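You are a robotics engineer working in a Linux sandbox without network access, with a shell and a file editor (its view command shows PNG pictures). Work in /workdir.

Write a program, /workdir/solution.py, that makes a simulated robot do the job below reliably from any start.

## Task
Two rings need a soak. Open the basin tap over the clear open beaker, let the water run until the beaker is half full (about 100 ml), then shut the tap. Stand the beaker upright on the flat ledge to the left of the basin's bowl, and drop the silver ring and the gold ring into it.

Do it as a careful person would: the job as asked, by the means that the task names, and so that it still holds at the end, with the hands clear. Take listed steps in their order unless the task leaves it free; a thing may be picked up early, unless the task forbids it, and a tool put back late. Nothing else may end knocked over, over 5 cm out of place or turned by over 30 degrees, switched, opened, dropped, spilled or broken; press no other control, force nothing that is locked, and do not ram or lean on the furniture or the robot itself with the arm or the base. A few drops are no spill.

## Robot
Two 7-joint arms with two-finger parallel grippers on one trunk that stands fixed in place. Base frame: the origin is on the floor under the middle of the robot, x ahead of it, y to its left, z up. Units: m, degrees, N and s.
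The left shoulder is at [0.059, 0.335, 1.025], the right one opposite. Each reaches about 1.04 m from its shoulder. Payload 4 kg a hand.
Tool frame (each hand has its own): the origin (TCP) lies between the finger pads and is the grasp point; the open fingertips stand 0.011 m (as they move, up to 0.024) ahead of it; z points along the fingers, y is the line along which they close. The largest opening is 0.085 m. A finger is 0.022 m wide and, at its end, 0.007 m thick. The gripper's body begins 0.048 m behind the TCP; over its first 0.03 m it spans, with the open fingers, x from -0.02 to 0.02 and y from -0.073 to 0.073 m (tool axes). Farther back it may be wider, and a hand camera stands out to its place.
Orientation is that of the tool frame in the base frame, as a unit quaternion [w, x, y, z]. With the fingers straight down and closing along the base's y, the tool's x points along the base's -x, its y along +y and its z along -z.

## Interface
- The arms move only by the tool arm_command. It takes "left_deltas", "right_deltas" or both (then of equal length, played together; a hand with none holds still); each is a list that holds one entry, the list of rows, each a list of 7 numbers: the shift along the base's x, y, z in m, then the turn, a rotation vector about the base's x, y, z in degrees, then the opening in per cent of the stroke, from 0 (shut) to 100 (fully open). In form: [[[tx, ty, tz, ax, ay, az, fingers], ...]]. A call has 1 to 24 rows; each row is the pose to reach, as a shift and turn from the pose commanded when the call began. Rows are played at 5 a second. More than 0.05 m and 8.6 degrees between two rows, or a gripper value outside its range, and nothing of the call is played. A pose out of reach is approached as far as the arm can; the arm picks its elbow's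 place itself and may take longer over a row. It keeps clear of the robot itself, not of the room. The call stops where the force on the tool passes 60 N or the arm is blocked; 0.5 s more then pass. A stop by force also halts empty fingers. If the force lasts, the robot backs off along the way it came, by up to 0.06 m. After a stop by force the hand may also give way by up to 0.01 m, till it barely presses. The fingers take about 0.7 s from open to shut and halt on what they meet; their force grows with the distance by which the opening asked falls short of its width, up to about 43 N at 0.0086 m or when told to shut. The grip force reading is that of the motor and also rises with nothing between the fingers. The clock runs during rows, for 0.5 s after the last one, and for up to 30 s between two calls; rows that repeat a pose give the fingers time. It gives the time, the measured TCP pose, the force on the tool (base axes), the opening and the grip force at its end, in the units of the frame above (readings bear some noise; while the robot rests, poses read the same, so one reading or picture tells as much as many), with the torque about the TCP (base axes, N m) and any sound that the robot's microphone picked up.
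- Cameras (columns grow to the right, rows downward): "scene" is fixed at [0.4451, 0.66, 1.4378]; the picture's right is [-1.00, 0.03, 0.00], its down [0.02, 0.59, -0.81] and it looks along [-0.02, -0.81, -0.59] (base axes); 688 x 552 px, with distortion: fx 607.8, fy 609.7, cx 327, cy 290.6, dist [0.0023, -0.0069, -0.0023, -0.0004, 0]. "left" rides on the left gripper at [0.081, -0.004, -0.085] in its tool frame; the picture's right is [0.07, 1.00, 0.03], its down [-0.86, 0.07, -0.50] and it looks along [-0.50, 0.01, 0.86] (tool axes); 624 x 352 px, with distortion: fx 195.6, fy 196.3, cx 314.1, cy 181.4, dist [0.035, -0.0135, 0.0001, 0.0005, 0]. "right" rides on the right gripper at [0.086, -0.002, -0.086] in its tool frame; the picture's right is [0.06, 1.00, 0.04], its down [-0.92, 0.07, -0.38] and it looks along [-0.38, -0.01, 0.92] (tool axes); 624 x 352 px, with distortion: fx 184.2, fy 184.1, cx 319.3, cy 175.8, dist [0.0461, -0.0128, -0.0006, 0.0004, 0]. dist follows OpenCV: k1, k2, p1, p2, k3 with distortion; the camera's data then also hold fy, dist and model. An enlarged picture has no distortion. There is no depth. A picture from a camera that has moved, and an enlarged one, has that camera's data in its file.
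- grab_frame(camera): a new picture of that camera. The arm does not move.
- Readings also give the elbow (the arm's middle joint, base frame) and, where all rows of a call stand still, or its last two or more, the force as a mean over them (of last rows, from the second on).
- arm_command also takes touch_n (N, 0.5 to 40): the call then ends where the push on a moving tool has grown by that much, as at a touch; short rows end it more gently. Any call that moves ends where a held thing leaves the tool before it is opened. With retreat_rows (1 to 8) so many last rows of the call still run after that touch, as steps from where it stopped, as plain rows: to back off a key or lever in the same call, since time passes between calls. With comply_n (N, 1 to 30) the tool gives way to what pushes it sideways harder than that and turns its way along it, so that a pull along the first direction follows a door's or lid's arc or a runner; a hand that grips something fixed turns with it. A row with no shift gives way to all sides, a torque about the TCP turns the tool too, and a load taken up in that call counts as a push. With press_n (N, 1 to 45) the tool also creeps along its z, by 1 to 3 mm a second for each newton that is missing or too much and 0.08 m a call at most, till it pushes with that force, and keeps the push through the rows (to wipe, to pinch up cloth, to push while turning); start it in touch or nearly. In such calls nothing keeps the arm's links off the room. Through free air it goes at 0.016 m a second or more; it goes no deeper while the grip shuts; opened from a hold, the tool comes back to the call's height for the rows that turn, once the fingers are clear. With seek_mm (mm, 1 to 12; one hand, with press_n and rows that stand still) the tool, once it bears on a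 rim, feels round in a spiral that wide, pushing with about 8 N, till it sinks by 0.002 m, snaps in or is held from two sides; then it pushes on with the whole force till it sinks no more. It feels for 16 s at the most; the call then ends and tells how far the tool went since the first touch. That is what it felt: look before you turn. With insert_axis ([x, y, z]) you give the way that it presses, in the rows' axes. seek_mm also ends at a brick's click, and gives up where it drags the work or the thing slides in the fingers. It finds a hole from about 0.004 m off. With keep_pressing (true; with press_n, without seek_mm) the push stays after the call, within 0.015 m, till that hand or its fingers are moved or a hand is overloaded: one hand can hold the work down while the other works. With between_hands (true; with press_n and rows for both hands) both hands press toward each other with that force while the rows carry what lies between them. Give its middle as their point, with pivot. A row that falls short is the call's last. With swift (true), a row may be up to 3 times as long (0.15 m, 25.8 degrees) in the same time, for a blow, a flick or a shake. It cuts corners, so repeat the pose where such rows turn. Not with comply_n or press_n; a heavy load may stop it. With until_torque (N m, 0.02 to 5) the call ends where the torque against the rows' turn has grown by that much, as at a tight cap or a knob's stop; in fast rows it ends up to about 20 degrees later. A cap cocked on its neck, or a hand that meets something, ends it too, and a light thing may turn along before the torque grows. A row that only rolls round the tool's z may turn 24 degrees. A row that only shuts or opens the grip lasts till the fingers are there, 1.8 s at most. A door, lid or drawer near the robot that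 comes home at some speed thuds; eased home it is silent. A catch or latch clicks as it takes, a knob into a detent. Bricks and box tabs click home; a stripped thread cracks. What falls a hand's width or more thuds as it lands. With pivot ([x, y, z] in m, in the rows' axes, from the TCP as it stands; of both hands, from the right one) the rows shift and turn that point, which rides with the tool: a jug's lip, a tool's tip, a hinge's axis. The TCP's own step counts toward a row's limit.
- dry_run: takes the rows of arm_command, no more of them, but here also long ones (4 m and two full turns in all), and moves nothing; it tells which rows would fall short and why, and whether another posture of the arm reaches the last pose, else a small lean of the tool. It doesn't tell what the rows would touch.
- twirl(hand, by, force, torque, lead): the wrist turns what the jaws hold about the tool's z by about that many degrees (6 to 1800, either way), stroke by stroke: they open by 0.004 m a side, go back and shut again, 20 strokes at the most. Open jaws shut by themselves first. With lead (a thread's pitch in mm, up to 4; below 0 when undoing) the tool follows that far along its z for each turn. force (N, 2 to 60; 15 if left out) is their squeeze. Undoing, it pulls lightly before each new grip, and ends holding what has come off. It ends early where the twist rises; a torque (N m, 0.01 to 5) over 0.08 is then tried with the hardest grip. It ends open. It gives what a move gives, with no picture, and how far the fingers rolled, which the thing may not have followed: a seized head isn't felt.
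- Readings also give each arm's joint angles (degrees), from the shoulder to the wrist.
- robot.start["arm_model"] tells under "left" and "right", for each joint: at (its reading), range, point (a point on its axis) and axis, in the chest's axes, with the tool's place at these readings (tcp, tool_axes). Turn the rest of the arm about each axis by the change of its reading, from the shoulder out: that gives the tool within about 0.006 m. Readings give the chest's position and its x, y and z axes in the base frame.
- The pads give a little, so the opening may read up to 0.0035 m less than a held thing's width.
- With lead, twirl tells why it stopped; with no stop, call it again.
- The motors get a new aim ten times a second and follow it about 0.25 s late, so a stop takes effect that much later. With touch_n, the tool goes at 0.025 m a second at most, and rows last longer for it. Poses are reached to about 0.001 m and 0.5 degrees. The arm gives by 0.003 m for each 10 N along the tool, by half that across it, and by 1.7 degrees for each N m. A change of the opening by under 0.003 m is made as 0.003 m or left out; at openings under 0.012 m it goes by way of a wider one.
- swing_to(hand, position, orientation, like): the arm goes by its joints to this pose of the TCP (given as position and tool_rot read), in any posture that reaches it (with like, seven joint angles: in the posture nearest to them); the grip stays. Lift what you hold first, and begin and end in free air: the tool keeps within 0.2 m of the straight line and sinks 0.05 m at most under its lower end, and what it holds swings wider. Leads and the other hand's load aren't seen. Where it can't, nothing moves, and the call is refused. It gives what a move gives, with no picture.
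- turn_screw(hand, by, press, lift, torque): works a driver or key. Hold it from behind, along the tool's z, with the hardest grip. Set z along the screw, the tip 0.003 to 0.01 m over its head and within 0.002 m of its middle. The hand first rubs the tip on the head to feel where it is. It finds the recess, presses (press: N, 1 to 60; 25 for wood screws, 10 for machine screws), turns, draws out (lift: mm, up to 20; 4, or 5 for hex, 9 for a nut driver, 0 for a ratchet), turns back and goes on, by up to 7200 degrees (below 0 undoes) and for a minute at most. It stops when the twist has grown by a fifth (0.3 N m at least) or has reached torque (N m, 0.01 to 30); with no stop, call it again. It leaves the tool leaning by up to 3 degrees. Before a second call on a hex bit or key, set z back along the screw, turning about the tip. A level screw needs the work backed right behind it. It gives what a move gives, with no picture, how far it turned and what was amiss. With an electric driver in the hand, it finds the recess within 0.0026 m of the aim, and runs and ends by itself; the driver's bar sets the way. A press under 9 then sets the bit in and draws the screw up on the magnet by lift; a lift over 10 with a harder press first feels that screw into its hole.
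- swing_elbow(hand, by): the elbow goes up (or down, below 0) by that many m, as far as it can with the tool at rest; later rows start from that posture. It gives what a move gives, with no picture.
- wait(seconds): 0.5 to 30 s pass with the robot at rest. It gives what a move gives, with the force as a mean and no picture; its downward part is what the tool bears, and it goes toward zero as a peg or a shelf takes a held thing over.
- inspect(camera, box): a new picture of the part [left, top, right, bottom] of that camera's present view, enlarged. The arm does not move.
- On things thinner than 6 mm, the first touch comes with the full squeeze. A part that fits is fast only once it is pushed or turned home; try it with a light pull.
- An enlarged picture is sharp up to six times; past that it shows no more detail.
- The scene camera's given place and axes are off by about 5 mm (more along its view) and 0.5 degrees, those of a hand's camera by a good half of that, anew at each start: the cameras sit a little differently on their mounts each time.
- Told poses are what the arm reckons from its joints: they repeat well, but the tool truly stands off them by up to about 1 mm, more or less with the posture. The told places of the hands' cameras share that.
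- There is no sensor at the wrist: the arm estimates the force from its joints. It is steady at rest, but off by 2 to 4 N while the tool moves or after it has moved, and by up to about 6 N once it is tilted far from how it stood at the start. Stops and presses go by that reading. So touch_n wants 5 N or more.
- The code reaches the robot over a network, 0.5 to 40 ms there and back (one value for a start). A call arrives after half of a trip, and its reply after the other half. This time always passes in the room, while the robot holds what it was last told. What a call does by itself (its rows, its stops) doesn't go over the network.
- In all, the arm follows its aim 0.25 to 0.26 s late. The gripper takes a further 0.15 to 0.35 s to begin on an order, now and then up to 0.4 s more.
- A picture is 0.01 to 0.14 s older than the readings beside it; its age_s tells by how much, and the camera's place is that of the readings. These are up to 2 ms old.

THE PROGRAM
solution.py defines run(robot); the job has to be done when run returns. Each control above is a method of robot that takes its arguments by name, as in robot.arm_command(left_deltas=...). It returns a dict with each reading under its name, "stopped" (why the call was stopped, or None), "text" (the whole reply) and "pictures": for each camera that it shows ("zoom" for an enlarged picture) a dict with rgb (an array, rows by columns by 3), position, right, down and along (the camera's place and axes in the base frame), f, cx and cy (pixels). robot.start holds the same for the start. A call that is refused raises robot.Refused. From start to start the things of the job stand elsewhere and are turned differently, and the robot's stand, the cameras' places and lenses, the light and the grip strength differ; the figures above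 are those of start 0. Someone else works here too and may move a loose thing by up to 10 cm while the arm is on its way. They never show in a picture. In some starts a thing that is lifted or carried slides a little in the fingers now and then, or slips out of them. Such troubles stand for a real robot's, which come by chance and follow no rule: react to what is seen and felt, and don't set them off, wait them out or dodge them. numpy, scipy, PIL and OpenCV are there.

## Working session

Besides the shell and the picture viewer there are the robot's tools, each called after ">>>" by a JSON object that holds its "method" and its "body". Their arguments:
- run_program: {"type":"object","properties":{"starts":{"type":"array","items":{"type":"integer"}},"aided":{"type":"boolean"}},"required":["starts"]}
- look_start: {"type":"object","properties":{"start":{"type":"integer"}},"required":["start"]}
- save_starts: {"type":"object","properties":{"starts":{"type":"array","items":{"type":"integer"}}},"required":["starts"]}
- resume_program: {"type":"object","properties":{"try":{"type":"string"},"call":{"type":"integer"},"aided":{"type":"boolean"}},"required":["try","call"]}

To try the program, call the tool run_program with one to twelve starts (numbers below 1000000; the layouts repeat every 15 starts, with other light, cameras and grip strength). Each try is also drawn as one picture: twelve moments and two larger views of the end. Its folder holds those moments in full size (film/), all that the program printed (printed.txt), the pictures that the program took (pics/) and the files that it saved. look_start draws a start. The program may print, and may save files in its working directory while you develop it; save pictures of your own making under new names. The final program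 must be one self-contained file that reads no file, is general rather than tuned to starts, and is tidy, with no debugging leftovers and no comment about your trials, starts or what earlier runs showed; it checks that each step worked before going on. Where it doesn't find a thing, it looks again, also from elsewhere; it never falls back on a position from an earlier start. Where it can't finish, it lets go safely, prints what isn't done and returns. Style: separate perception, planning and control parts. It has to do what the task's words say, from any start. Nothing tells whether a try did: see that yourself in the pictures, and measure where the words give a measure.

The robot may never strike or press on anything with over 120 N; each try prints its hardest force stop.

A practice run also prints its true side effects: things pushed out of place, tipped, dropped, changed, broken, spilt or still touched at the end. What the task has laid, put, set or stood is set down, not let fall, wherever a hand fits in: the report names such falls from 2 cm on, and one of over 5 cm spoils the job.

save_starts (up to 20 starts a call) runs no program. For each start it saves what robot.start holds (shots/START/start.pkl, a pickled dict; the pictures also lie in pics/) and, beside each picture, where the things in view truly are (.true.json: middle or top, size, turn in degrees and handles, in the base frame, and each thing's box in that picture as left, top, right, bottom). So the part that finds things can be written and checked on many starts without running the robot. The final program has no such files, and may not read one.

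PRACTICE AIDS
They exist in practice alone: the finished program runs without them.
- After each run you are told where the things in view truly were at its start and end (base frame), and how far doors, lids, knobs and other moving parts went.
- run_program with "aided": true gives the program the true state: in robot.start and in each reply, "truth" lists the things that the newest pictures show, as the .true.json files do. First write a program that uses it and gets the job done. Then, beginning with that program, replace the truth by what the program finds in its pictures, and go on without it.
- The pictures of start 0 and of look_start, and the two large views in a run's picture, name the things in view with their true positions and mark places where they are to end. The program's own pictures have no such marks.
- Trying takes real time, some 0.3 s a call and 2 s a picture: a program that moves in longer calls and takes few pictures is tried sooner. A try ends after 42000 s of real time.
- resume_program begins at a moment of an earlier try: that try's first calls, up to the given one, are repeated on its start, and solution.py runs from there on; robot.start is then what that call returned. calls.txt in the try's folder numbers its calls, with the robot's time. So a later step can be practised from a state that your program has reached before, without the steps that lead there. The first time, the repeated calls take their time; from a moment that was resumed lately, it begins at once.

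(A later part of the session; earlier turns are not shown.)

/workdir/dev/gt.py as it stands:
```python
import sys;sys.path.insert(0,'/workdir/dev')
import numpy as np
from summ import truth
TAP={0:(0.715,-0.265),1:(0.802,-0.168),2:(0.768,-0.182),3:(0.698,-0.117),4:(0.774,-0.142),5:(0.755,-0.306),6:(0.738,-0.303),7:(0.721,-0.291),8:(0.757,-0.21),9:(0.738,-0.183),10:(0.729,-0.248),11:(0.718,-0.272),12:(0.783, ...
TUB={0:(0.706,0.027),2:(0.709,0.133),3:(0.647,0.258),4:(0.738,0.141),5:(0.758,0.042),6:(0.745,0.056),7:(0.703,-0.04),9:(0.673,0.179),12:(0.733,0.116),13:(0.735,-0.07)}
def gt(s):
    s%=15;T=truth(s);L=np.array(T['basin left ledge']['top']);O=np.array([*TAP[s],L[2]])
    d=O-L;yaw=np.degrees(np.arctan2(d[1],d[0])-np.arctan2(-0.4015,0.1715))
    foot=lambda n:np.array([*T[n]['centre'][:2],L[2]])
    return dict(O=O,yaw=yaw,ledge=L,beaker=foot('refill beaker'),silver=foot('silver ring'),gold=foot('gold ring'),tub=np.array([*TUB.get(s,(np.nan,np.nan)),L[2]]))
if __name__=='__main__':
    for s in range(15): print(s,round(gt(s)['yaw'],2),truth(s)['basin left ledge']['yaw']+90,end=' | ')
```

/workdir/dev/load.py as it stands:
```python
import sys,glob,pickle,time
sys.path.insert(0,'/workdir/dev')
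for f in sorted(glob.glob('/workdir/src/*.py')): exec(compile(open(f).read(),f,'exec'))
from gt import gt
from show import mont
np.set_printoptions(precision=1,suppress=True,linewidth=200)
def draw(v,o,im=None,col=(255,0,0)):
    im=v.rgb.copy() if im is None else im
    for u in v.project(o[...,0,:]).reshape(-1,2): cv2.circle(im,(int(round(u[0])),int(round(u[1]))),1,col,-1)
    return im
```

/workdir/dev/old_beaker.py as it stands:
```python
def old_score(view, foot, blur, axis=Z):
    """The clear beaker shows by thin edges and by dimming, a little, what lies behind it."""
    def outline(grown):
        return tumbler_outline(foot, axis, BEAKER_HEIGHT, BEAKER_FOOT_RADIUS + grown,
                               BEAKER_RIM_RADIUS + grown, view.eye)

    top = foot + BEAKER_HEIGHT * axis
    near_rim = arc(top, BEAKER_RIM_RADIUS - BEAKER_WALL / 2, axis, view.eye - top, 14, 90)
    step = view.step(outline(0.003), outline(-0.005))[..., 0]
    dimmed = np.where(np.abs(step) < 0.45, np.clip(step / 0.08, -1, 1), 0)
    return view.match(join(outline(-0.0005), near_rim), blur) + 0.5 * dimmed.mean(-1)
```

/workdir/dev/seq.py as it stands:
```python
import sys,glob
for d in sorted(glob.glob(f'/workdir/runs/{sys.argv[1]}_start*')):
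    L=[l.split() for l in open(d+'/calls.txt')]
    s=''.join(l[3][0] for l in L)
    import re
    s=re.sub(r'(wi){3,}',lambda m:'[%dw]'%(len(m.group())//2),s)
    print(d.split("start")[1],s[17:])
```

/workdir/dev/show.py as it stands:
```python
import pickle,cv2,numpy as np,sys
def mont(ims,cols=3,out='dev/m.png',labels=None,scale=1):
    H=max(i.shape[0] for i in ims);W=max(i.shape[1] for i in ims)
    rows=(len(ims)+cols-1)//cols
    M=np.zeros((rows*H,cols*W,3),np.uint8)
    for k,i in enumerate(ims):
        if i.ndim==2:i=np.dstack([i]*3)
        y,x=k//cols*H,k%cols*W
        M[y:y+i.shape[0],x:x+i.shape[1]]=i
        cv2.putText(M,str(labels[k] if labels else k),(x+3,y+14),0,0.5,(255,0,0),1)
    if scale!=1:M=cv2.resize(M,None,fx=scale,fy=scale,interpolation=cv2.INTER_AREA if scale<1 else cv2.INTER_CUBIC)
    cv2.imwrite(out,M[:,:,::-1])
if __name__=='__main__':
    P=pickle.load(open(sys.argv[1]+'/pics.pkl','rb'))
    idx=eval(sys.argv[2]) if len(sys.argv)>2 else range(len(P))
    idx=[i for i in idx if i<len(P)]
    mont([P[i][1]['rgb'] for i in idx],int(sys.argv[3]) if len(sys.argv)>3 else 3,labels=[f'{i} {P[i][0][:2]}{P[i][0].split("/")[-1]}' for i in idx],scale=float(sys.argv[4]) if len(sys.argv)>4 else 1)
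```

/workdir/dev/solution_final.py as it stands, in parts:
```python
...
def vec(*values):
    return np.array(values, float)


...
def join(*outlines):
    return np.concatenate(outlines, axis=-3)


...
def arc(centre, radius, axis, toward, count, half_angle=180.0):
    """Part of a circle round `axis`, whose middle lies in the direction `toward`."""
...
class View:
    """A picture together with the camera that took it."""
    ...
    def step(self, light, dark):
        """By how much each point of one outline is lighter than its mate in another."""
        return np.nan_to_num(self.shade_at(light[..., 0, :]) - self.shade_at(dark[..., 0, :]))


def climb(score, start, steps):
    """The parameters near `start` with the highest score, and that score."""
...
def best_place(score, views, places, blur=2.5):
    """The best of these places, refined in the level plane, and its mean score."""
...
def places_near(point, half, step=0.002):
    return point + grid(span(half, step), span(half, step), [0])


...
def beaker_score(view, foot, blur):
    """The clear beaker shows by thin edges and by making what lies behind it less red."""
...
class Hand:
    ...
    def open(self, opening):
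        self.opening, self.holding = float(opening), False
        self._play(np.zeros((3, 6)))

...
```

View /workdir/dev/m.png

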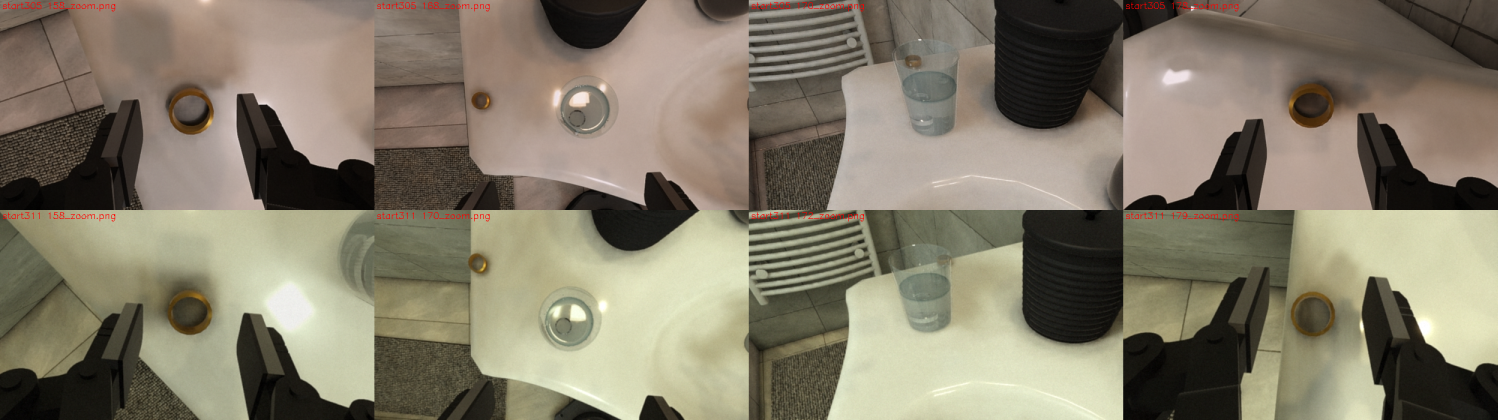

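>>> {"method": "run_program", "body": {"starts": [312,313,314,4512,4513,4514,20011,35003,98765,250001,654321,999990]}}

```text
start 312: the program ran to its end; ended at 233 s after 172 calls; force stops 0; side effects: none; picture: runs/024_start312/film.png
truly, at the start (base frame, m): refill beaker middle [0.546, 0.13, 0.86], turned 75.0 degrees; basin left ledge top [0.581, 0.233, 0.82], turned -86.0 degrees; silver ring middle [0.508, 0.294, 0.824], turned 157.0 degrees; gold ring middle [0.65, 0.279, 0.824], turned -41.0 degrees; basin tap middle [0.751, -0.143, 0.925], turned to -0.0 degrees (shut 0.0, open 28.0); basin tap heat control middle [0.783, -0.154, 0.906], turned to -24.0 degrees (shut -45.0, open 45.0); soap dispenser pump middle [0.752, -0.345, 0.982], slid to -0.0 (shut 0.0, open 0.013); black tub lid middle [0.733, 0.116, 0.936], turned -53.0 degrees; tooth mug middle [0.787, -0.049, 0.873], turned -82.0 degrees; hanging caddy middle [0.746, 0.501, 1.203], turned -86.0 degrees; basin plug middle [0.769, -0.214, 0.831], turned -95.0 degrees
truly, at the end (base frame, m): refill beaker middle [0.566, 0.191, 0.86], turned 70.0 degrees; basin left ledge top [0.581, 0.233, 0.82], turned -86.0 degrees; gold ring middle [0.567, 0.193, 0.828], turned 132.0 degrees; basin tap middle [0.751, -0.143, 0.925], turned to -0.0 degrees (shut 0.0, open 28.0); black tub lid middle [0.733, 0.116, 0.936], turned -53.0 degrees; tooth mug middle [0.787, -0.049, 0.873], turned -82.0 degrees; basin tap heat control middle [0.783, -0.154, 0.906], turned to -24.1 degrees (shut -45.0, open 45.0); ribbed black tub middle [0.733, 0.116, 0.874], turned -53.0 degrees; basin plug middle [0.769, -0.214, 0.831], turned -95.0 degrees; hanging caddy middle [0.746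, 0.501, 1.203], turned -86.0 degrees
truly, parts that move: basin tap turns from 0 (shut) to 28 (open) degrees: -0 at the start, -0 to 2.6 on the way, -0 at the end; basin tap heat control turns from -45 (shut) to 45 (open) degrees: -24 at the start, -24.1 to -23.8 on the way, -24.1 at the end; soap dispenser pump slides from 0 (shut) to 13 (open) mm: -0 at the start, -0 to -0 on the way, -0 at the end

start 313: the program ran to its end; ended at 217 s after 162 calls; force stops 0; side effects: none; picture: runs/024_start313/film.png
truly, at the start (base frame, m): refill beaker middle [0.604, -0.001, 0.875], turned -64.0 degrees; basin left ledge top [0.616, 0.092, 0.835], turned -96.0 degrees; silver ring middle [0.574, 0.083, 0.839], turned 43.0 degrees; gold ring middle [0.63, 0.189, 0.839], turned -117.0 degrees
truly, at the end (base frame, m): refill beaker middle [0.646, 0.089, 0.875], turned -62.0 degrees; basin left ledge top [0.616, 0.092, 0.835], turned -96.0 degrees; gold ring middle [0.654, 0.083, 0.849], turned -95.0 degrees; basin tap middle [0.713, -0.309, 0.94], turned to -0.0 degrees (shut 0.0, open 28.0); tooth mug middle [0.738, -0.223, 0.888], turned -96.0 degrees; black tub lid middle [0.735, -0.07, 0.951], turned -119.0 degrees; ribbed black tub middle [0.735, -0.07, 0.89], turned -119.0 degrees; basin tap heat control middle [0.743, -0.326, 0.921], turned to -23.1 degrees (shut -45.0, open 45.0); basin plug middle [0.726, -0.389, 0.846], turned -49.0 degrees; hanging caddy middle [0.827, 0.325, 1.219], turned -96.0 degrees; soap dispenser pump middle [0.718, -0.518, 0.997], slid to -0.0 (shut 0.0, open 0.013); soap dispenser middle [0.717, -0.53, 0.906], turned 179.0 degrees
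truly, parts that move: basin tap turns from 0 (shut) to 28 (open) degrees: -0 at the start, -0 to 2.8 on the way, -0 at the end; basin tap heat control turns from -45 (shut) to 45 (open) degrees: -24 at the start, -24 to -23 on the way, -23.1 at the end; soap dispenser pump slides from 0 (shut) to 13 (open) mm: -0 at the start, -0 to -0 on the way, -0 at the end

start 314: the program ran to its end; ended at 218 s after 155 calls; force stops 0; side effects: none; picture: runs/024_start314/film.png
truly, at the start (base frame, m): refill beaker middle [0.559, 0.196, 0.861], turned -146.0 degrees; basin left ledge top [0.544, 0.222, 0.821], turned -84.0 degrees; silver ring middle [0.51, 0.278, 0.825], turned -159.0 degrees; gold ring middle [0.565, 0.282, 0.825], turned 66.0 degrees; basin tap middle [0.723, -0.15, 0.926], turned to -0.0 degrees (shut 0.0, open 28.0); black tub lid middle [0.687, 0.217, 0.937], turned -98.0 degrees; basin tap heat control middle [0.756, -0.161, 0.907], turned to -24.0 degrees (shut -45.0, open 45.0); tooth mug middle [0.728, 0.042, 0.873], turned -28.0 degrees; ribbed black tub middle [0.687, 0.217, 0.875], turned -98.0 degrees; soap dispenser pump middle [0.771, -0.296, 0.983], slid to -0.0 (shut 0.0, open 0.013); hanging caddy middle [0.702, 0.494, 1.204], turned -84.0 degrees; basin plug middle [0.752, -0.219, 0.832], turned -72.0 degrees
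truly, at the end (base frame, m): refill beaker middle [0.565, 0.163, 0.861], turned -137.0 degrees; basin left ledge top [0.544, 0.222, 0.821], turned -84.0 degrees; gold ring middle [0.564, 0.174, 0.834], turned 63.0 degrees; basin tap middle [0.723, -0.15, 0.926], turned to -0.0 degrees (shut 0.0, open 28.0); tooth mug middle [0.728, 0.042, 0.873], turned -28.0 degrees; basin tap heat control middle [0.756, -0.161, 0.907], turned to -24.0 degrees (shut -45.0, open 45.0); basin plug middle [0.752, -0.219, 0.832], turned -72.0 degrees; black tub lid middle [0.687, 0.217, 0.937], turned -98.0 degrees; ribbed black tub middle [0.687, 0.217, 0.875], turned -98.0 degrees; soap dispenser pump middle [0.771, -0.296, 0.983], slid to -0.0 (shut 0.0, open 0.013); soap dispenser middle [0.772, -0.307, 0.891], turned -176.0 degrees
truly, parts that move: basin tap turns from 0 (shut) to 28 (open) degrees: -0 at the start, -0 to 2.9 on the way, -0 at the end; basin tap heat control turns from -45 (shut) to 45 (open) degrees: -24 at the start, -24.2 to -23.9 on the way, -24 at the end; soap dispenser pump slides from 0 (shut) to 13 (open) mm: -0 at the start, -0 to -0 on the way, -0 at the end

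start 4512: the program ran to its end; ended at 202 s after 142 calls; force stops 0; side effects: none; picture: runs/024_start4512/film.png
truly, at the start (base frame, m): refill beaker middle [0.546, 0.13, 0.86], turned 75.0 degrees; basin left ledge top [0.581, 0.233, 0.82], turned -86.0 degrees; silver ring middle [0.508, 0.294, 0.824], turned 157.0 degrees; gold ring middle [0.65, 0.279, 0.824], turned -41.0 degrees; basin tap middle [0.751, -0.143, 0.925], turned to -0.0 degrees (shut 0.0, open 28.0); black tub lid middle [0.733, 0.116, 0.936], turned -53.0 degrees; basin tap heat control middle [0.783, -0.154, 0.906], turned to -24.0 degrees (shut -45.0, open 45.0); tooth mug middle [0.787, -0.049, 0.873], turned -82.0 degrees; ribbed black tub middle [0.733, 0.116, 0.874], turned -53.0 degrees; soap dispenser pump middle [0.752, -0.345, 0.982], slid to -0.0 (shut 0.0, open 0.013)
truly, at the end (base frame, m): refill beaker middle [0.584, 0.193, 0.86], turned 73.0 degrees; basin left ledge top [0.581, 0.233, 0.82], turned -86.0 degrees; gold ring middle [0.591, 0.202, 0.828], turned -126.0 degrees; basin tap middle [0.751, -0.143, 0.925], turned to -0.0 degrees (shut 0.0, open 28.0); black tub lid middle [0.733, 0.116, 0.936], turned -53.0 degrees; tooth mug middle [0.787, -0.049, 0.873], turned -82.0 degrees; basin tap heat control middle [0.783, -0.154, 0.906], turned to -23.4 degrees (shut -45.0, open 45.0); ribbed black tub middle [0.733, 0.116, 0.874], turned -53.0 degrees; basin plug middle [0.769, -0.214, 0.831], turned -95.0 degrees; hanging caddy middle [0.746, 0.501, 1.203], turned -86.0 degrees
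truly, parts that move: basin tap turns from 0 (shut) to 28 (open) degrees: -0 at the start, -0 to 4.2 on the way, -0 at the end; basin tap heat control turns from -45 (shut) to 45 (open) degrees: -24 at the start, -24 to -23.3 on the way, -23.4 at the end; soap dispenser pump slides from 0 (shut) to 13 (open) mm: -0 at the start, -0 to -0 on the way, -0 at the end

start 4513: the program ran to its end; ended at 220 s after 158 calls; force stops 0; side effects: none; picture: runs/024_start4513/film.png
truly, at the start (base frame, m): refill beaker middle [0.604, -0.001, 0.875], turned -64.0 degrees; basin left ledge top [0.616, 0.092, 0.835], turned -96.0 degrees; silver ring middle [0.574, 0.083, 0.839], turned 43.0 degrees; gold ring middle [0.63, 0.189, 0.839], turned -117.0 degrees; basin tap middle [0.714, -0.309, 0.94], turned to -0.0 degrees (shut 0.0, open 28.0); black tub lid middle [0.735, -0.07, 0.951], turned -119.0 degrees; tooth mug middle [0.738, -0.223, 0.888], turned -96.0 degrees; basin tap heat control middle [0.743, -0.326, 0.921], turned to -24.0 degrees (shut -45.0, open 45.0); ribbed black tub middle [0.735, -0.07, 0.89], turned -119.0 degrees; soap dispenser pump middle [0.718, -0.518, 0.997], slid to -0.0 (shut 0.0, open 0.013)
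truly, at the end (base frame, m): refill beaker middle [0.644, 0.089, 0.875], turned -63.0 degrees; basin left ledge top [0.616, 0.092, 0.835], turned -96.0 degrees; gold ring middle [0.645, 0.092, 0.851], turned -124.0 degrees; basin tap middle [0.714, -0.308, 0.94], turned to 0.0 degrees (shut 0.0, open 28.0); tooth mug middle [0.738, -0.223, 0.888], turned -96.0 degrees; black tub lid middle [0.735, -0.07, 0.951], turned -119.0 degrees; ribbed black tub middle [0.735, -0.07, 0.89], turned -119.0 degrees; basin tap heat control middle [0.743, -0.326, 0.921], turned to -25.3 degrees (shut -45.0, open 45.0); basin plug middle [0.726, -0.389, 0.846], turned -49.0 degrees; hanging caddy middle [0.827, 0.325, 1.219], turned -96.0 degrees; soap dispenser middle [0.717, -0.53, 0.906], turned 179.0 degrees
truly, parts that move: basin tap turns from 0 (shut) to 28 (open) degrees: -0 at the start, -0 to 2.8 on the way, 0 at the end; basin tap heat control turns from -45 (shut) to 45 (open) degrees: -24 at the start, -25.3 to -24 on the way, -25.3 at the end; soap dispenser pump slides from 0 (shut) to 13 (open) mm: -0 at the start, -0 to -0 on the way, -0 at the end

start 4514: the program ran to its end; ended at 223 s after 155 calls; force stops 0; side effects: none; picture: runs/024_start4514/film.png
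truly, at the start (base frame, m): refill beaker middle [0.559, 0.196, 0.861], turned -146.0 degrees; basin left ledge top [0.544, 0.222, 0.821], turned -84.0 degrees; silver ring middle [0.51, 0.278, 0.825], turned -159.0 degrees; gold ring middle [0.565, 0.282, 0.825], turned 66.0 degrees; basin tap middle [0.723, -0.15, 0.926], turned to -0.0 degrees (shut 0.0, open 28.0); basin tap heat control middle [0.756, -0.161, 0.907], turned to -24.0 degrees (shut -45.0, open 45.0); tooth mug middle [0.728, 0.042, 0.873], turned -28.0 degrees; black tub lid middle [0.687, 0.217, 0.937], turned -98.0 degrees; soap dispenser pump middle [0.771, -0.296, 0.983], slid to -0.0 (shut 0.0, open 0.013); hanging caddy middle [0.702, 0.494, 1.204], turned -84.0 degrees; basin plug middle [0.752, -0.219, 0.832], turned -72.0 degrees; ribbed black tub middle [0.687, 0.217, 0.875], turned -98.0 degrees; soap dispenser middle [0.772, -0.307, 0.891], turned -176.0 degrees
truly, at the end (base frame, m): refill beaker middle [0.562, 0.161, 0.861], turned -136.0 degrees; basin left ledge top [0.544, 0.222, 0.821], turned -84.0 degrees; gold ring middle [0.558, 0.164, 0.837], turned 65.0 degrees; basin tap middle [0.723, -0.151, 0.926], turned to -0.0 degrees (shut 0.0, open 28.0); tooth mug middle [0.728, 0.042, 0.873], turned -28.0 degrees; basin tap heat control middle [0.756, -0.161, 0.907], turned to -22.7 degrees (shut -45.0, open 45.0); basin plug middle [0.752, -0.219, 0.832], turned -72.0 degrees; black tub lid middle [0.687, 0.217, 0.937], turned -98.0 degrees; ribbed black tub middle [0.687, 0.217, 0.875], turned -98.0 degrees; soap dispenser pump middle [0.771, -0.296, 0.983], slid to -0.0 (shut 0.0, open 0.013); soap dispenser middle [0.772, -0.307, 0.891], turned -176.0 degrees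; hanging caddy middle [0.702, 0.494, 1.204], turned -84.0 degrees
truly, parts that move: basin tap turns from 0 (shut) to 28 (open) degrees: -0 at the start, -0 to 2.7 on the way, -0 at the end; basin tap heat control turns from -45 (shut) to 45 (open) degrees: -24 at the start, -24 to -22.7 on the way, -22.7 at the end; soap dispenser pump slides from 0 (shut) to 13 (open) mm: -0 at the start, -0 to -0 on the way, -0 at the end

start 20011: the program ran to its end; ended at 208 s after 152 calls; force stops 0; side effects: none; picture: runs/024_start20011/film.png
truly, at the start (base frame, m): refill beaker middle [0.592, 0.13, 0.879], turned 11.0 degrees; basin left ledge top [0.592, 0.215, 0.839], turned -85.0 degrees; silver ring middle [0.555, 0.263, 0.843], turned -53.0 degrees; gold ring middle [0.638, 0.291, 0.843], turned -79.0 degrees; hanging caddy middle [0.751, 0.486, 1.222], turned -85.0 degrees
truly, at the end (base frame, m): refill beaker middle [0.611, 0.157, 0.879], turned 17.0 degrees; basin left ledge top [0.592, 0.215, 0.839], turned -85.0 degrees; gold ring middle [0.598, 0.157, 0.853], turned -70.0 degrees; tooth mug middle [0.765, -0.043, 0.892], turned -118.0 degrees; basin tap middle [0.769, -0.157, 0.944], turned to -0.0 degrees (shut 0.0, open 28.0); basin tap heat control middle [0.802, -0.168, 0.925], turned to -23.9 degrees (shut -45.0, open 45.0); black tub lid middle [0.754, 0.108, 0.955], turned -69.0 degrees; ribbed black tub middle [0.754, 0.108, 0.893], turned -69.0 degrees; basin plug middle [0.805, -0.236, 0.85], turned -143.0 degrees; hanging caddy middle [0.751, 0.486, 1.222], turned -85.0 degrees; soap dispenser middle [0.822, -0.322, 0.91], turned 156.0 degrees
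truly, parts that move: basin tap turns from 0 (shut) to 28 (open) degrees: -0 at the start, -0 to 3.1 on the way, -0 at the end; basin tap heat control turns from -45 (shut) to 45 (open) degrees: -24 at the start, -24 to -23.6 on the way, -23.9 at the end; soap dispenser pump slides from 0 (shut) to 13 (open) mm: -0 at the start, -0 to -0 on the way, -0 at the end

start 35003: the program ran to its end; ended at 205 s after 146 calls; force stops 0; side effects: none; picture: runs/024_start35003/film.png
truly, at the start (base frame, m): refill beaker middle [0.562, 0.086, 0.874], turned -171.0 degrees; basin left ledge top [0.585, 0.191, 0.834], turned -90.0 degrees; silver ring middle [0.531, 0.272, 0.838], turned -71.0 degrees; gold ring middle [0.576, 0.298, 0.838], turned 11.0 degrees; basin tap middle [0.726, -0.197, 0.939], turned to -0.0 degrees (shut 0.0, open 28.0)
truly, at the end (base frame, m): refill beaker middle [0.588, 0.173, 0.874], turned -166.0 degrees; basin left ledge top [0.585, 0.191, 0.834], turned -90.0 degrees; gold ring middle [0.589, 0.174, 0.85], turned 5.0 degrees; tooth mug middle [0.721, -0.053, 0.886], turned -120.0 degrees; basin tap middle [0.726, -0.196, 0.939], turned to -0.0 degrees (shut 0.0, open 28.0); basin tap heat control middle [0.757, -0.211, 0.92], turned to -24.6 degrees (shut -45.0, open 45.0); black tub lid middle [0.722, 0.107, 0.95], turned -36.0 degrees; ribbed black tub middle [0.722, 0.107, 0.888], turned -36.0 degrees; basin plug middle [0.745, -0.284, 0.845], turned -41.0 degrees; hanging caddy middle [0.769, 0.446, 1.217], turned -90.0 degrees; soap dispenser middle [0.752, -0.412, 0.904], turned -155.0 degrees
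truly, parts that move: basin tap turns from 0 (shut) to 28 (open) degrees: -0 at the start, -0 to 3.5 on the way, -0 at the end; basin tap heat control turns from -45 (shut) to 45 (open) degrees: -24 at the start, -24.9 to -24 on the way, -24.6 at the end; soap dispenser pump slides from 0 (shut) to 13 (open) mm: -0 at the start, -0 to -0 on the way, -0 at the end

start 98765: the program ran to its end; ended at 209 s after 149 calls; force stops 0; side effects: none; picture: runs/024_start98765/film.png
truly, at the start (base frame, m): refill beaker middle [0.581, 0.052, 0.865], turned -150.0 degrees; basin left ledge top [0.622, 0.111, 0.825], turned -95.0 degrees; silver ring middle [0.558, 0.183, 0.829], turned 109.0 degrees; gold ring middle [0.684, 0.183, 0.829], turned -144.0 degrees; black tub lid middle [0.758, 0.042, 0.941], turned -84.0 degrees; hanging caddy middle [0.829, 0.347, 1.208], turned -95.0 degrees
truly, at the end (base frame, m): refill beaker middle [0.619, 0.071, 0.865], turned -149.0 degrees; basin left ledge top [0.622, 0.111, 0.825], turned -95.0 degrees; gold ring middle [0.61, 0.066, 0.838], turned -101.0 degrees; basin tap middle [0.725, -0.289, 0.93], turned to -0.0 degrees (shut 0.0, open 28.0); tooth mug middle [0.752, -0.147, 0.877], turned -61.0 degrees; basin tap heat control middle [0.755, -0.306, 0.911], turned to -23.4 degrees (shut -45.0, open 45.0); basin plug middle [0.734, -0.358, 0.836], turned -114.0 degrees; black tub lid middle [0.758, 0.042, 0.941], turned -84.0 degrees; ribbed black tub middle [0.758, 0.042, 0.879], turned -84.0 degrees; hanging caddy middle [0.829, 0.347, 1.208], turned -95.0 degrees; soap dispenser pump middle [0.704, -0.524, 0.987], slid to -0.0 (shut 0.0, open 0.013); soap dispenser middle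 [0.715, -0.528, 0.895], turned -113.0 degrees
truly, parts that move: basin tap turns from 0 (shut) to 28 (open) degrees: -0 at the start, -0 to 3.5 on the way, -0 at the end; basin tap heat control turns from -45 (shut) to 45 (open) degrees: -24 at the start, -24 to -23.3 on the way, -23.4 at the end; soap dispenser pump slides from 0 (shut) to 13 (open) mm: -0 at the start, -0 to -0 on the way, -0 at the end

start 250001: the program ran to its end; ended at 221 s after 163 calls; force stops 0; side effects: none; picture: runs/024_start250001/film.png
truly, at the start (base frame, m): refill beaker middle [0.626, 0.125, 0.875], turned -104.0 degrees; basin left ledge top [0.592, 0.147, 0.835], turned -97.0 degrees; silver ring middle [0.603, 0.255, 0.839], turned -89.0 degrees; gold ring middle [0.648, 0.222, 0.839], turned -72.0 degrees; basin tap middle [0.688, -0.255, 0.94], turned to -0.0 degrees (shut 0.0, open 28.0)
truly, at the end (base frame, m): refill beaker middle [0.575, 0.128, 0.875], turned -94.0 degrees; basin left ledge top [0.592, 0.147, 0.835], turned -97.0 degrees; gold ring middle [0.572, 0.138, 0.843], turned -25.0 degrees; basin tap middle [0.688, -0.255, 0.94], turned to -0.0 degrees (shut 0.0, open 28.0); tooth mug middle [0.745, -0.12, 0.887], turned -84.0 degrees; basin tap heat control middle [0.717, -0.272, 0.921], turned to -24.4 degrees (shut -45.0, open 45.0); black tub lid middle [0.741, 0.037, 0.951], turned -77.0 degrees; ribbed black tub middle [0.741, 0.037, 0.889], turned -77.0 degrees; basin plug middle [0.708, -0.334, 0.846], turned -106.0 degrees; soap dispenser pump middle [0.655, -0.447, 0.997], slid to -0.0 (shut 0.0, open 0.013); hanging caddy middle [0.805, 0.379, 1.218], turned -97.0 degrees; soap dispenser middle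 [0.654, -0.458, 0.905], turned 174.0 degrees
truly, parts that move: basin tap turns from 0 (shut) to 28 (open) degrees: -0 at the start, -0 to 3.2 on the way, -0 at the end; basin tap heat control turns from -45 (shut) to 45 (open) degrees: -24 at the start, -24.4 to -24 on the way, -24.4 at the end; soap dispenser pump slides from 0 (shut) to 13 (open) mm: -0 at the start, -0 to -0 on the way, -0 at the end

start 654321: the program ran to its end; ended at 210 s after 154 calls; force stops 0; side effects: none; picture: runs/024_start654321/film.png
truly, at the start (base frame, m): refill beaker middle [0.613, 0.032, 0.867], turned -58.0 degrees; basin left ledge top [0.597, 0.11, 0.827], turned -94.0 degrees; silver ring middle [0.53, 0.167, 0.831], turned 10.0 degrees; gold ring middle [0.609, 0.195, 0.831], turned -86.0 degrees; black tub lid middle [0.745, 0.056, 0.943], turned -85.0 degrees; hanging caddy middle [0.8, 0.35, 1.211], turned -94.0 degrees; ribbed black tub middle [0.745, 0.056, 0.882], turned -85.0 degrees
truly, at the end (base frame, m): refill beaker middle [0.61, 0.088, 0.867], turned -57.0 degrees; basin left ledge top [0.597, 0.11, 0.827], turned -94.0 degrees; gold ring middle [0.607, 0.08, 0.835], turned -64.0 degrees; basin tap middle [0.708, -0.287, 0.932], turned to -0.0 degrees (shut 0.0, open 28.0); tooth mug middle [0.736, -0.14, 0.88], turned -81.0 degrees; basin tap heat control middle [0.738, -0.304, 0.913], turned to -23.8 degrees (shut -45.0, open 45.0); basin plug middle [0.716, -0.357, 0.838], turned -54.0 degrees; black tub lid middle [0.745, 0.056, 0.943], turned -85.0 degrees; ribbed black tub middle [0.745, 0.056, 0.882], turned -85.0 degrees; hanging caddy middle [0.8, 0.35, 1.211], turned -94.0 degrees; soap dispenser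 pump middle [0.729, -0.46, 0.989], slid to -0.0 (shut 0.0, open 0.013); soap dispenser middle [0.734, -0.47, 0.898], turned -149.0 degrees
truly, parts that move: basin tap turns from 0 (shut) to 28 (open) degrees: -0 at the start, -0 to 2.9 on the way, -0 at the end; basin tap heat control turns from -45 (shut) to 45 (open) degrees: -24 at the start, -24 to -23.4 on the way, -23.8 at the end; soap dispenser pump slides from 0 (shut) to 13 (open) mm: -0 at the start, -0 to -0 on the way, -0 at the end

start 999990: the program ran to its end; ended at 207 s after 148 calls; force stops 0; side effects: none; picture: runs/024_start999990/film.png
truly, at the start (base frame, m): refill beaker middle [0.551, 0.053, 0.867], turned 6.0 degrees; basin left ledge top [0.569, 0.147, 0.827], turned -94.0 degrees; silver ring middle [0.521, 0.214, 0.831], turned -87.0 degrees; gold ring middle [0.565, 0.174, 0.831], turned -87.0 degrees; basin tap middle [0.685, -0.249, 0.932], turned to -0.0 degrees (shut 0.0, open 28.0); soap dispenser pump middle [0.649, -0.463, 0.989], slid to -0.0 (shut 0.0, open 0.013); basin tap heat control middle [0.715, -0.265, 0.913], turned to -24.0 degrees (shut -45.0, open 45.0); hanging caddy middle [0.77, 0.389, 1.21], turned -94.0 degrees; black tub lid middle [0.706, 0.027, 0.943], turned -94.0 degrees; tooth mug middle [0.73, -0.159, 0.88], turned -111.0 degrees
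truly, at the end (base frame, m): refill beaker middle [0.563, 0.086, 0.867], turned 7.0 degrees; basin left ledge top [0.569, 0.147, 0.827], turned -94.0 degrees; gold ring middle [0.557, 0.098, 0.842], turned -162.0 degrees; basin tap middle [0.685, -0.249, 0.932], turned to -0.0 degrees (shut 0.0, open 28.0); tooth mug middle [0.73, -0.159, 0.88], turned -111.0 degrees; basin tap heat control middle [0.715, -0.265, 0.913], turned to -24.6 degrees (shut -45.0, open 45.0); black tub lid middle [0.706, 0.027, 0.943], turned -94.0 degrees; ribbed black tub middle [0.706, 0.027, 0.881], turned -94.0 degrees; basin plug middle [0.698, -0.322, 0.838], turned -51.0 degrees; hanging caddy middle [0.77, 0.389, 1.21], turned -94.0 degrees; soap dispenser pump middle [0.649, -0.463, 0.989], slid to -0.0 (shut 0.0, open 0.013); soap dispenser middle [0.648, -0.475, 0.898], turned 175.0 degrees
truly, parts that move: basin tap turns from 0 (shut) to 28 (open) degrees: -0 at the start, -0 to 3.3 on the way, -0 at the end; soap dispenser pump slides from 0 (shut) to 13 (open) mm: -0 at the start, -0 to -0 on the way, -0 at the end; basin tap heat control turns from -45 (shut) to 45 (open) degrees: -24 at the start, -24.6 to -24 on the way, -24.6 at the end
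```

```bash
cd /workdir && cmp solution.py dev/solution_final.py && echo same; grep -nE "truth|pickle|imwrite|open\(['\"]|harness" solution.py; python dev/seq.py 024; wc -c runs/02[234]_start*/printed.txt | tail -1; python dev/verify.py 024
```

```text
same
20011 aaiaiaiaaaaiaiaiaiaiiaiaaaaa[12w]aiawiaaaaaiaiaiaiaiaaaaaaiaiaiggaaiaiaaaaaaiaiiaaaiaaaiaiggaaiaiaaaaaaiaiiaaaiaaaai
250001 aaiaiaiaaaiaiaiaiaiiaiaaaaa[14w]aiawiaaaaaiaiaiaaiaiaaaaaaiaiaiggaaiaiaaaaaaiaiiaaiaiiaaaiaaaiaiggaaiaiaaaaaaaiaiiaaaiaaaai
312 aaiaiaiaaaiaiaiaiaiiaiaaaaa[15w]aiawiaaaaaiaiaiaiaiaaaaaaiaiaiggaaiaiaaaiaiggaaiaiaaaaaaaiaiiaaaiaaaiaiggaaiaiaaaaaaaiaiiaaaiaaaai
313 aaiaiaiaaaaiaiaiaiaiiaiaaaaa[16w]aiawiaaaaaiaiaiaiaiaaaaaaiaiaiggaaiaiaaaaaaaiaiiaaaiaaaiaiggaaiaiaaaaaaaiaiiaaaiaaaai
314 aaiaiaiaaaiaiaiaiaiiaiaaaaa[14w]aiawiaaaaaiaiaiaiaiaaaaaaiaiaiggaaiaiaaaaaaiaiiaaaiaaaiaiggaaiaiaaaaaaiaiiaaaiaaaai
35003 aaiaiaiaaaiaiaiaiaiiaiaaaaa[9w]aiawiaaaaaiaiaiaaiaiaaaaaaiaiaiggaaiaiaaaaaaiaiiaaaiaaaiaiggaaiaiaaaaaaiaiiaaaiaaaai
4512 aaiaiaiaaaaiaiaiaiaiiaiaaaaa[7w]aiawiaaaaiaiaiaiaiaaaaaaiaiaiggaaiaiaaaaaaiaiiaaaiaaaiaiggaaiaiaaaaaaaiaiiaaaiaaaai
4513 aaiaiaiaaaiaiaiaiaiiaiaaaaa[15w]aiawiaaaaaiaiaiaiaiaaaaaaiaiaiggaaiaiaaaaaaaiaiiaaaiaaaiaiggaaiaiaaaaaaiaiiaaaiaaaai
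4514 aaiaiaiaaaiaiaiaiaiiaiaaaaa[14w]aiawiaaaaaiaiaiaiaiaaaaaaiaiaiggaaiaiaaaaaaiaiiaaaiaaaiaiggaaiaiaaaaaaiaiiaaaiaaaai
654321 aaiaiaiaaaiaiaiaiaiiaiaaaaa[13w]aiawiaaaaaiaiaiaiaiaaaaaaiaiaiggaaiaiaaaaaaiaiiaaaiaaaiaiggaaiaiaaaaaaaiaiiaaaiaaaai
98765 aaiaiaiaaaiaiaiaiaiiaiaaaaa[10w]aiawiaaaaaiaiaiaiaiaaaaaaiaiaiggaaiaiaaaaaaaiaiiaaaiaaaiaiggaaiaiaaaaaaaiaiiaaaiaaaai
999990 aaiaiaiaaaaiaiaiaiaiiaiaaaaa[10w]aiawiaaaaaiaiaiaiaiaaaaaaiaiaiggaaiaiaaaaaaiaiiaaaiaaaiaiggaaiaiaaaaaaiaiiaaaiaaaai
0 total
start312 score 0.98 level 48.0 mm = 49% of capacity 60 zooms 
start313 score 0.77 level 48.3 mm = 50% of capacity 57 zooms 
start314 score 0.93 level 49.5 mm = 51% of capacity 55 zooms 
start4512 score 0.93 level 50.8 mm = 53% of capacity 48 zooms 
start4513 score 1.02 level 48.5 mm = 50% of capacity 56 zooms 
start4514 score 0.55 level 45.0 mm = 45% of capacity 55 zooms 
start20011 score 0.83 level 48.5 mm = 50% of capacity 53 zooms 
start35003 score 0.95 level 49.0 mm = 51% of capacity 50 zooms 
start98765 score 0.93 level 50.0 mm = 52% of capacity 51 zooms 
start250001 score 0.89 level 48.8 mm = 50% of capacity 58 zooms 
start654321 score 0.94 level 48.5 mm = 50% of capacity 54 zooms 
start999990 score 0.96 level 48.3 mm = 50% of capacity 51 zooms 
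```

View /workdir/dev/m.png

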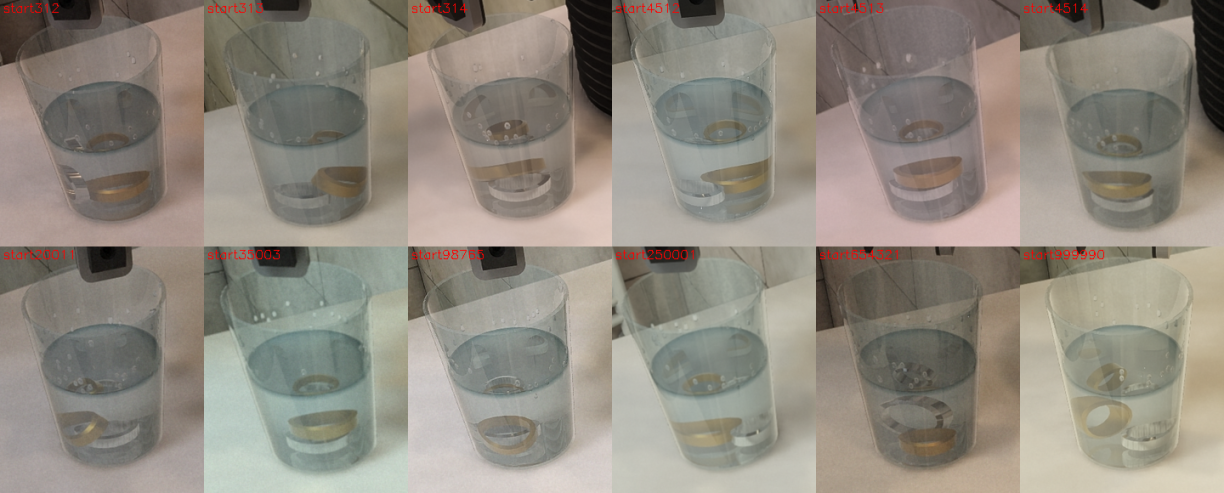

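```bash
cd /workdir && cat > dev/t1.py <<'EOF'
exec(open('/workdir/dev/load.py').read());exec(open('/workdir/dev/old_beaker.py').read())
import re,os,json
np.set_printoptions(precision=4)
def load(z):
    p=json.load(open(z[:-3]+'json'));p['rgb']=cv2.imread(z)[...,::-1].copy();return View(p)
d='/workdir/runs/024_start250001';L=open(d+'/calls.txt').read().splitlines()
s=''.join(l.split()[3][0] for l in L);m=re.search('aiaiiaaiaiiaaai',s)
for l in L[m.start():m.end()]: print(l)
Zs=sorted(glob.glob(d+'/pics/*_zoom.png'));k=s[:m.start()].count('i');V=[load(z) for z in Zs[k:k+7]]
f0=vec(.575,.128,.835)
for j in (0,3):
    f,sc=best_place(beaker_score,[V[j]],places_near(f0,.08,.003));print('locate',f,round(sc,2),'left eye',V[j+2].eye)
    for fn in (beaker_score,old_score):
        for name,vs in (('both',V[j+1:j+3]),('right',V[j+1:j+2]),('left',V[j+2:j+3])):
            g,sc=best_place(fn,vs,places_near(f,.012,.001));print('  ',fn.__name__,name,np.round((g-f)*1000,1),round(sc,2))
mont([v.rgb for v in V[:6]],3,labels=[os.path.basename(z) for z in Zs[k:k+6]],scale=.75)
# start 4514: level from the best of several starting guesses
v=load(sorted(glob.glob('/workdir/runs/024_start4514/pics/*_zoom.png'))[-2])
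f,sc=max((climb(lambda f:beaker_score(v,f,.8),best_place(beaker_score,[v],places_near(vec(.562,.161,z),.02))[0],[.002]*3) for z in np.arange(.812,.832,.003)),key=lambda r:r[1])
H=np.arange(.02,.075,.00025);R=np.interp(H,[0,.08],[.0263,.0325])-.0023
st=v.step(*[arc(f+(H[:,None]+e)*Z,R[:,None,None,None],Z,f-v.eye,30,60) for e in (-.001,.001)]);h=H[(st[...,1:].mean(-1)-st[...,0]).mean(-1).argmax()]
vol=lambda h:np.pi*np.mean((np.interp(np.linspace(.0104,h,50),[0,.08],[.0263,.0325])-.0023)**2)*(h-.0104)
print('4514: score %.2f level %.1f mm %.0f%%'%(sc,h*1000,100*vol(h)/vol(.08)))
EOF
python dev/t1.py
```

```text
116 167.6 s arm_command
117 167.6 s inspect
118 171.1 s arm_command
119 171.1 s inspect
120 171.1 s inspect
121 172.8 s arm_command
122 173.5 s arm_command
123 173.5 s inspect
124 174.9 s arm_command
125 174.9 s inspect
126 174.9 s inspect
127 176.6 s arm_command
128 178.1 s arm_command
129 180.0 s arm_command
130 180.0 s inspect
locate [0.5734 0.1316 0.835 ] 0.95 left eye [0.6421 0.0908 1.041 ]
   beaker_score both [-0.7 -2.8  0. ] 0.72
   beaker_score right [-0.  -0.5  0. ] 0.9
   beaker_score left [ 3.7 -2.4  0. ] 0.65
   old_score both [-0.7 -4.8  0. ] 0.63
   old_score right [-0.3 -1.3  0. ] 0.79
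   old_score left [ 4.8 -4.3  0. ] 0.57
locate [0.5733 0.1316 0.835 ] 0.83 left eye [0.641  0.0905 1.0417]
   beaker_score both [-0.7 -3.2  0. ] 0.72
   beaker_score right [-0.6 -2.7  0. ] 0.92
   beaker_score left [ 4.9 -4.4  0. ] 0.71
   old_score both [-0.8 -3.7  0. ] 0.62
   old_score right [-0.4 -1.5  0. ] 0.79
   old_score left [ 4.8 -4.5  0. ] 0.54
4514: score 0.96 level 48.8 mm 50%
```

View /workdir/dev/m.png

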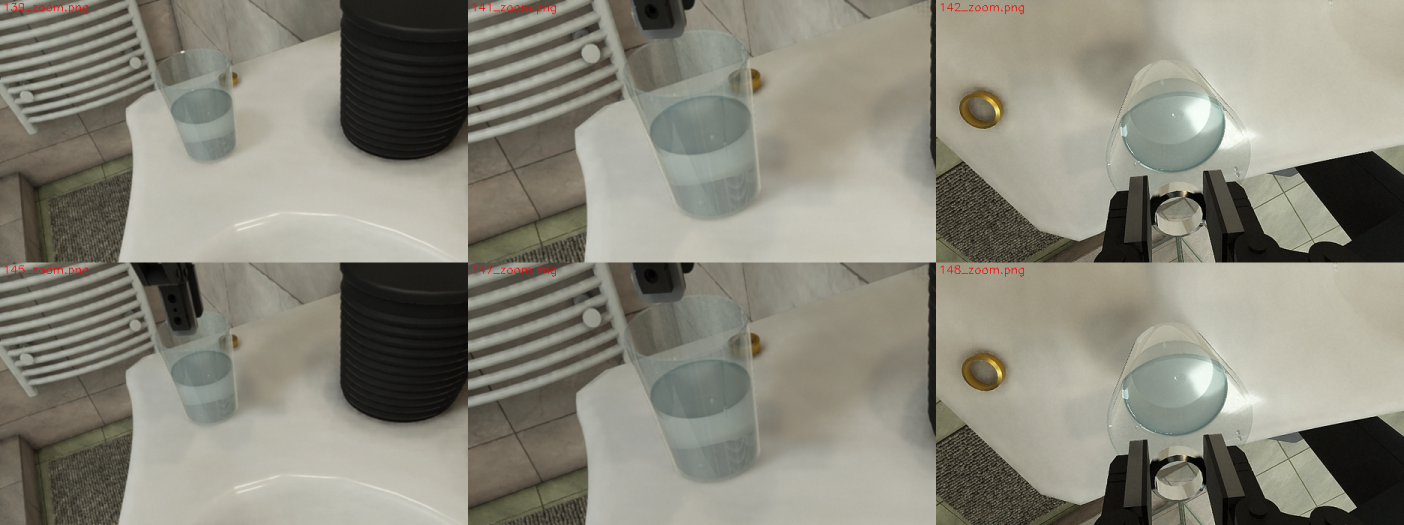

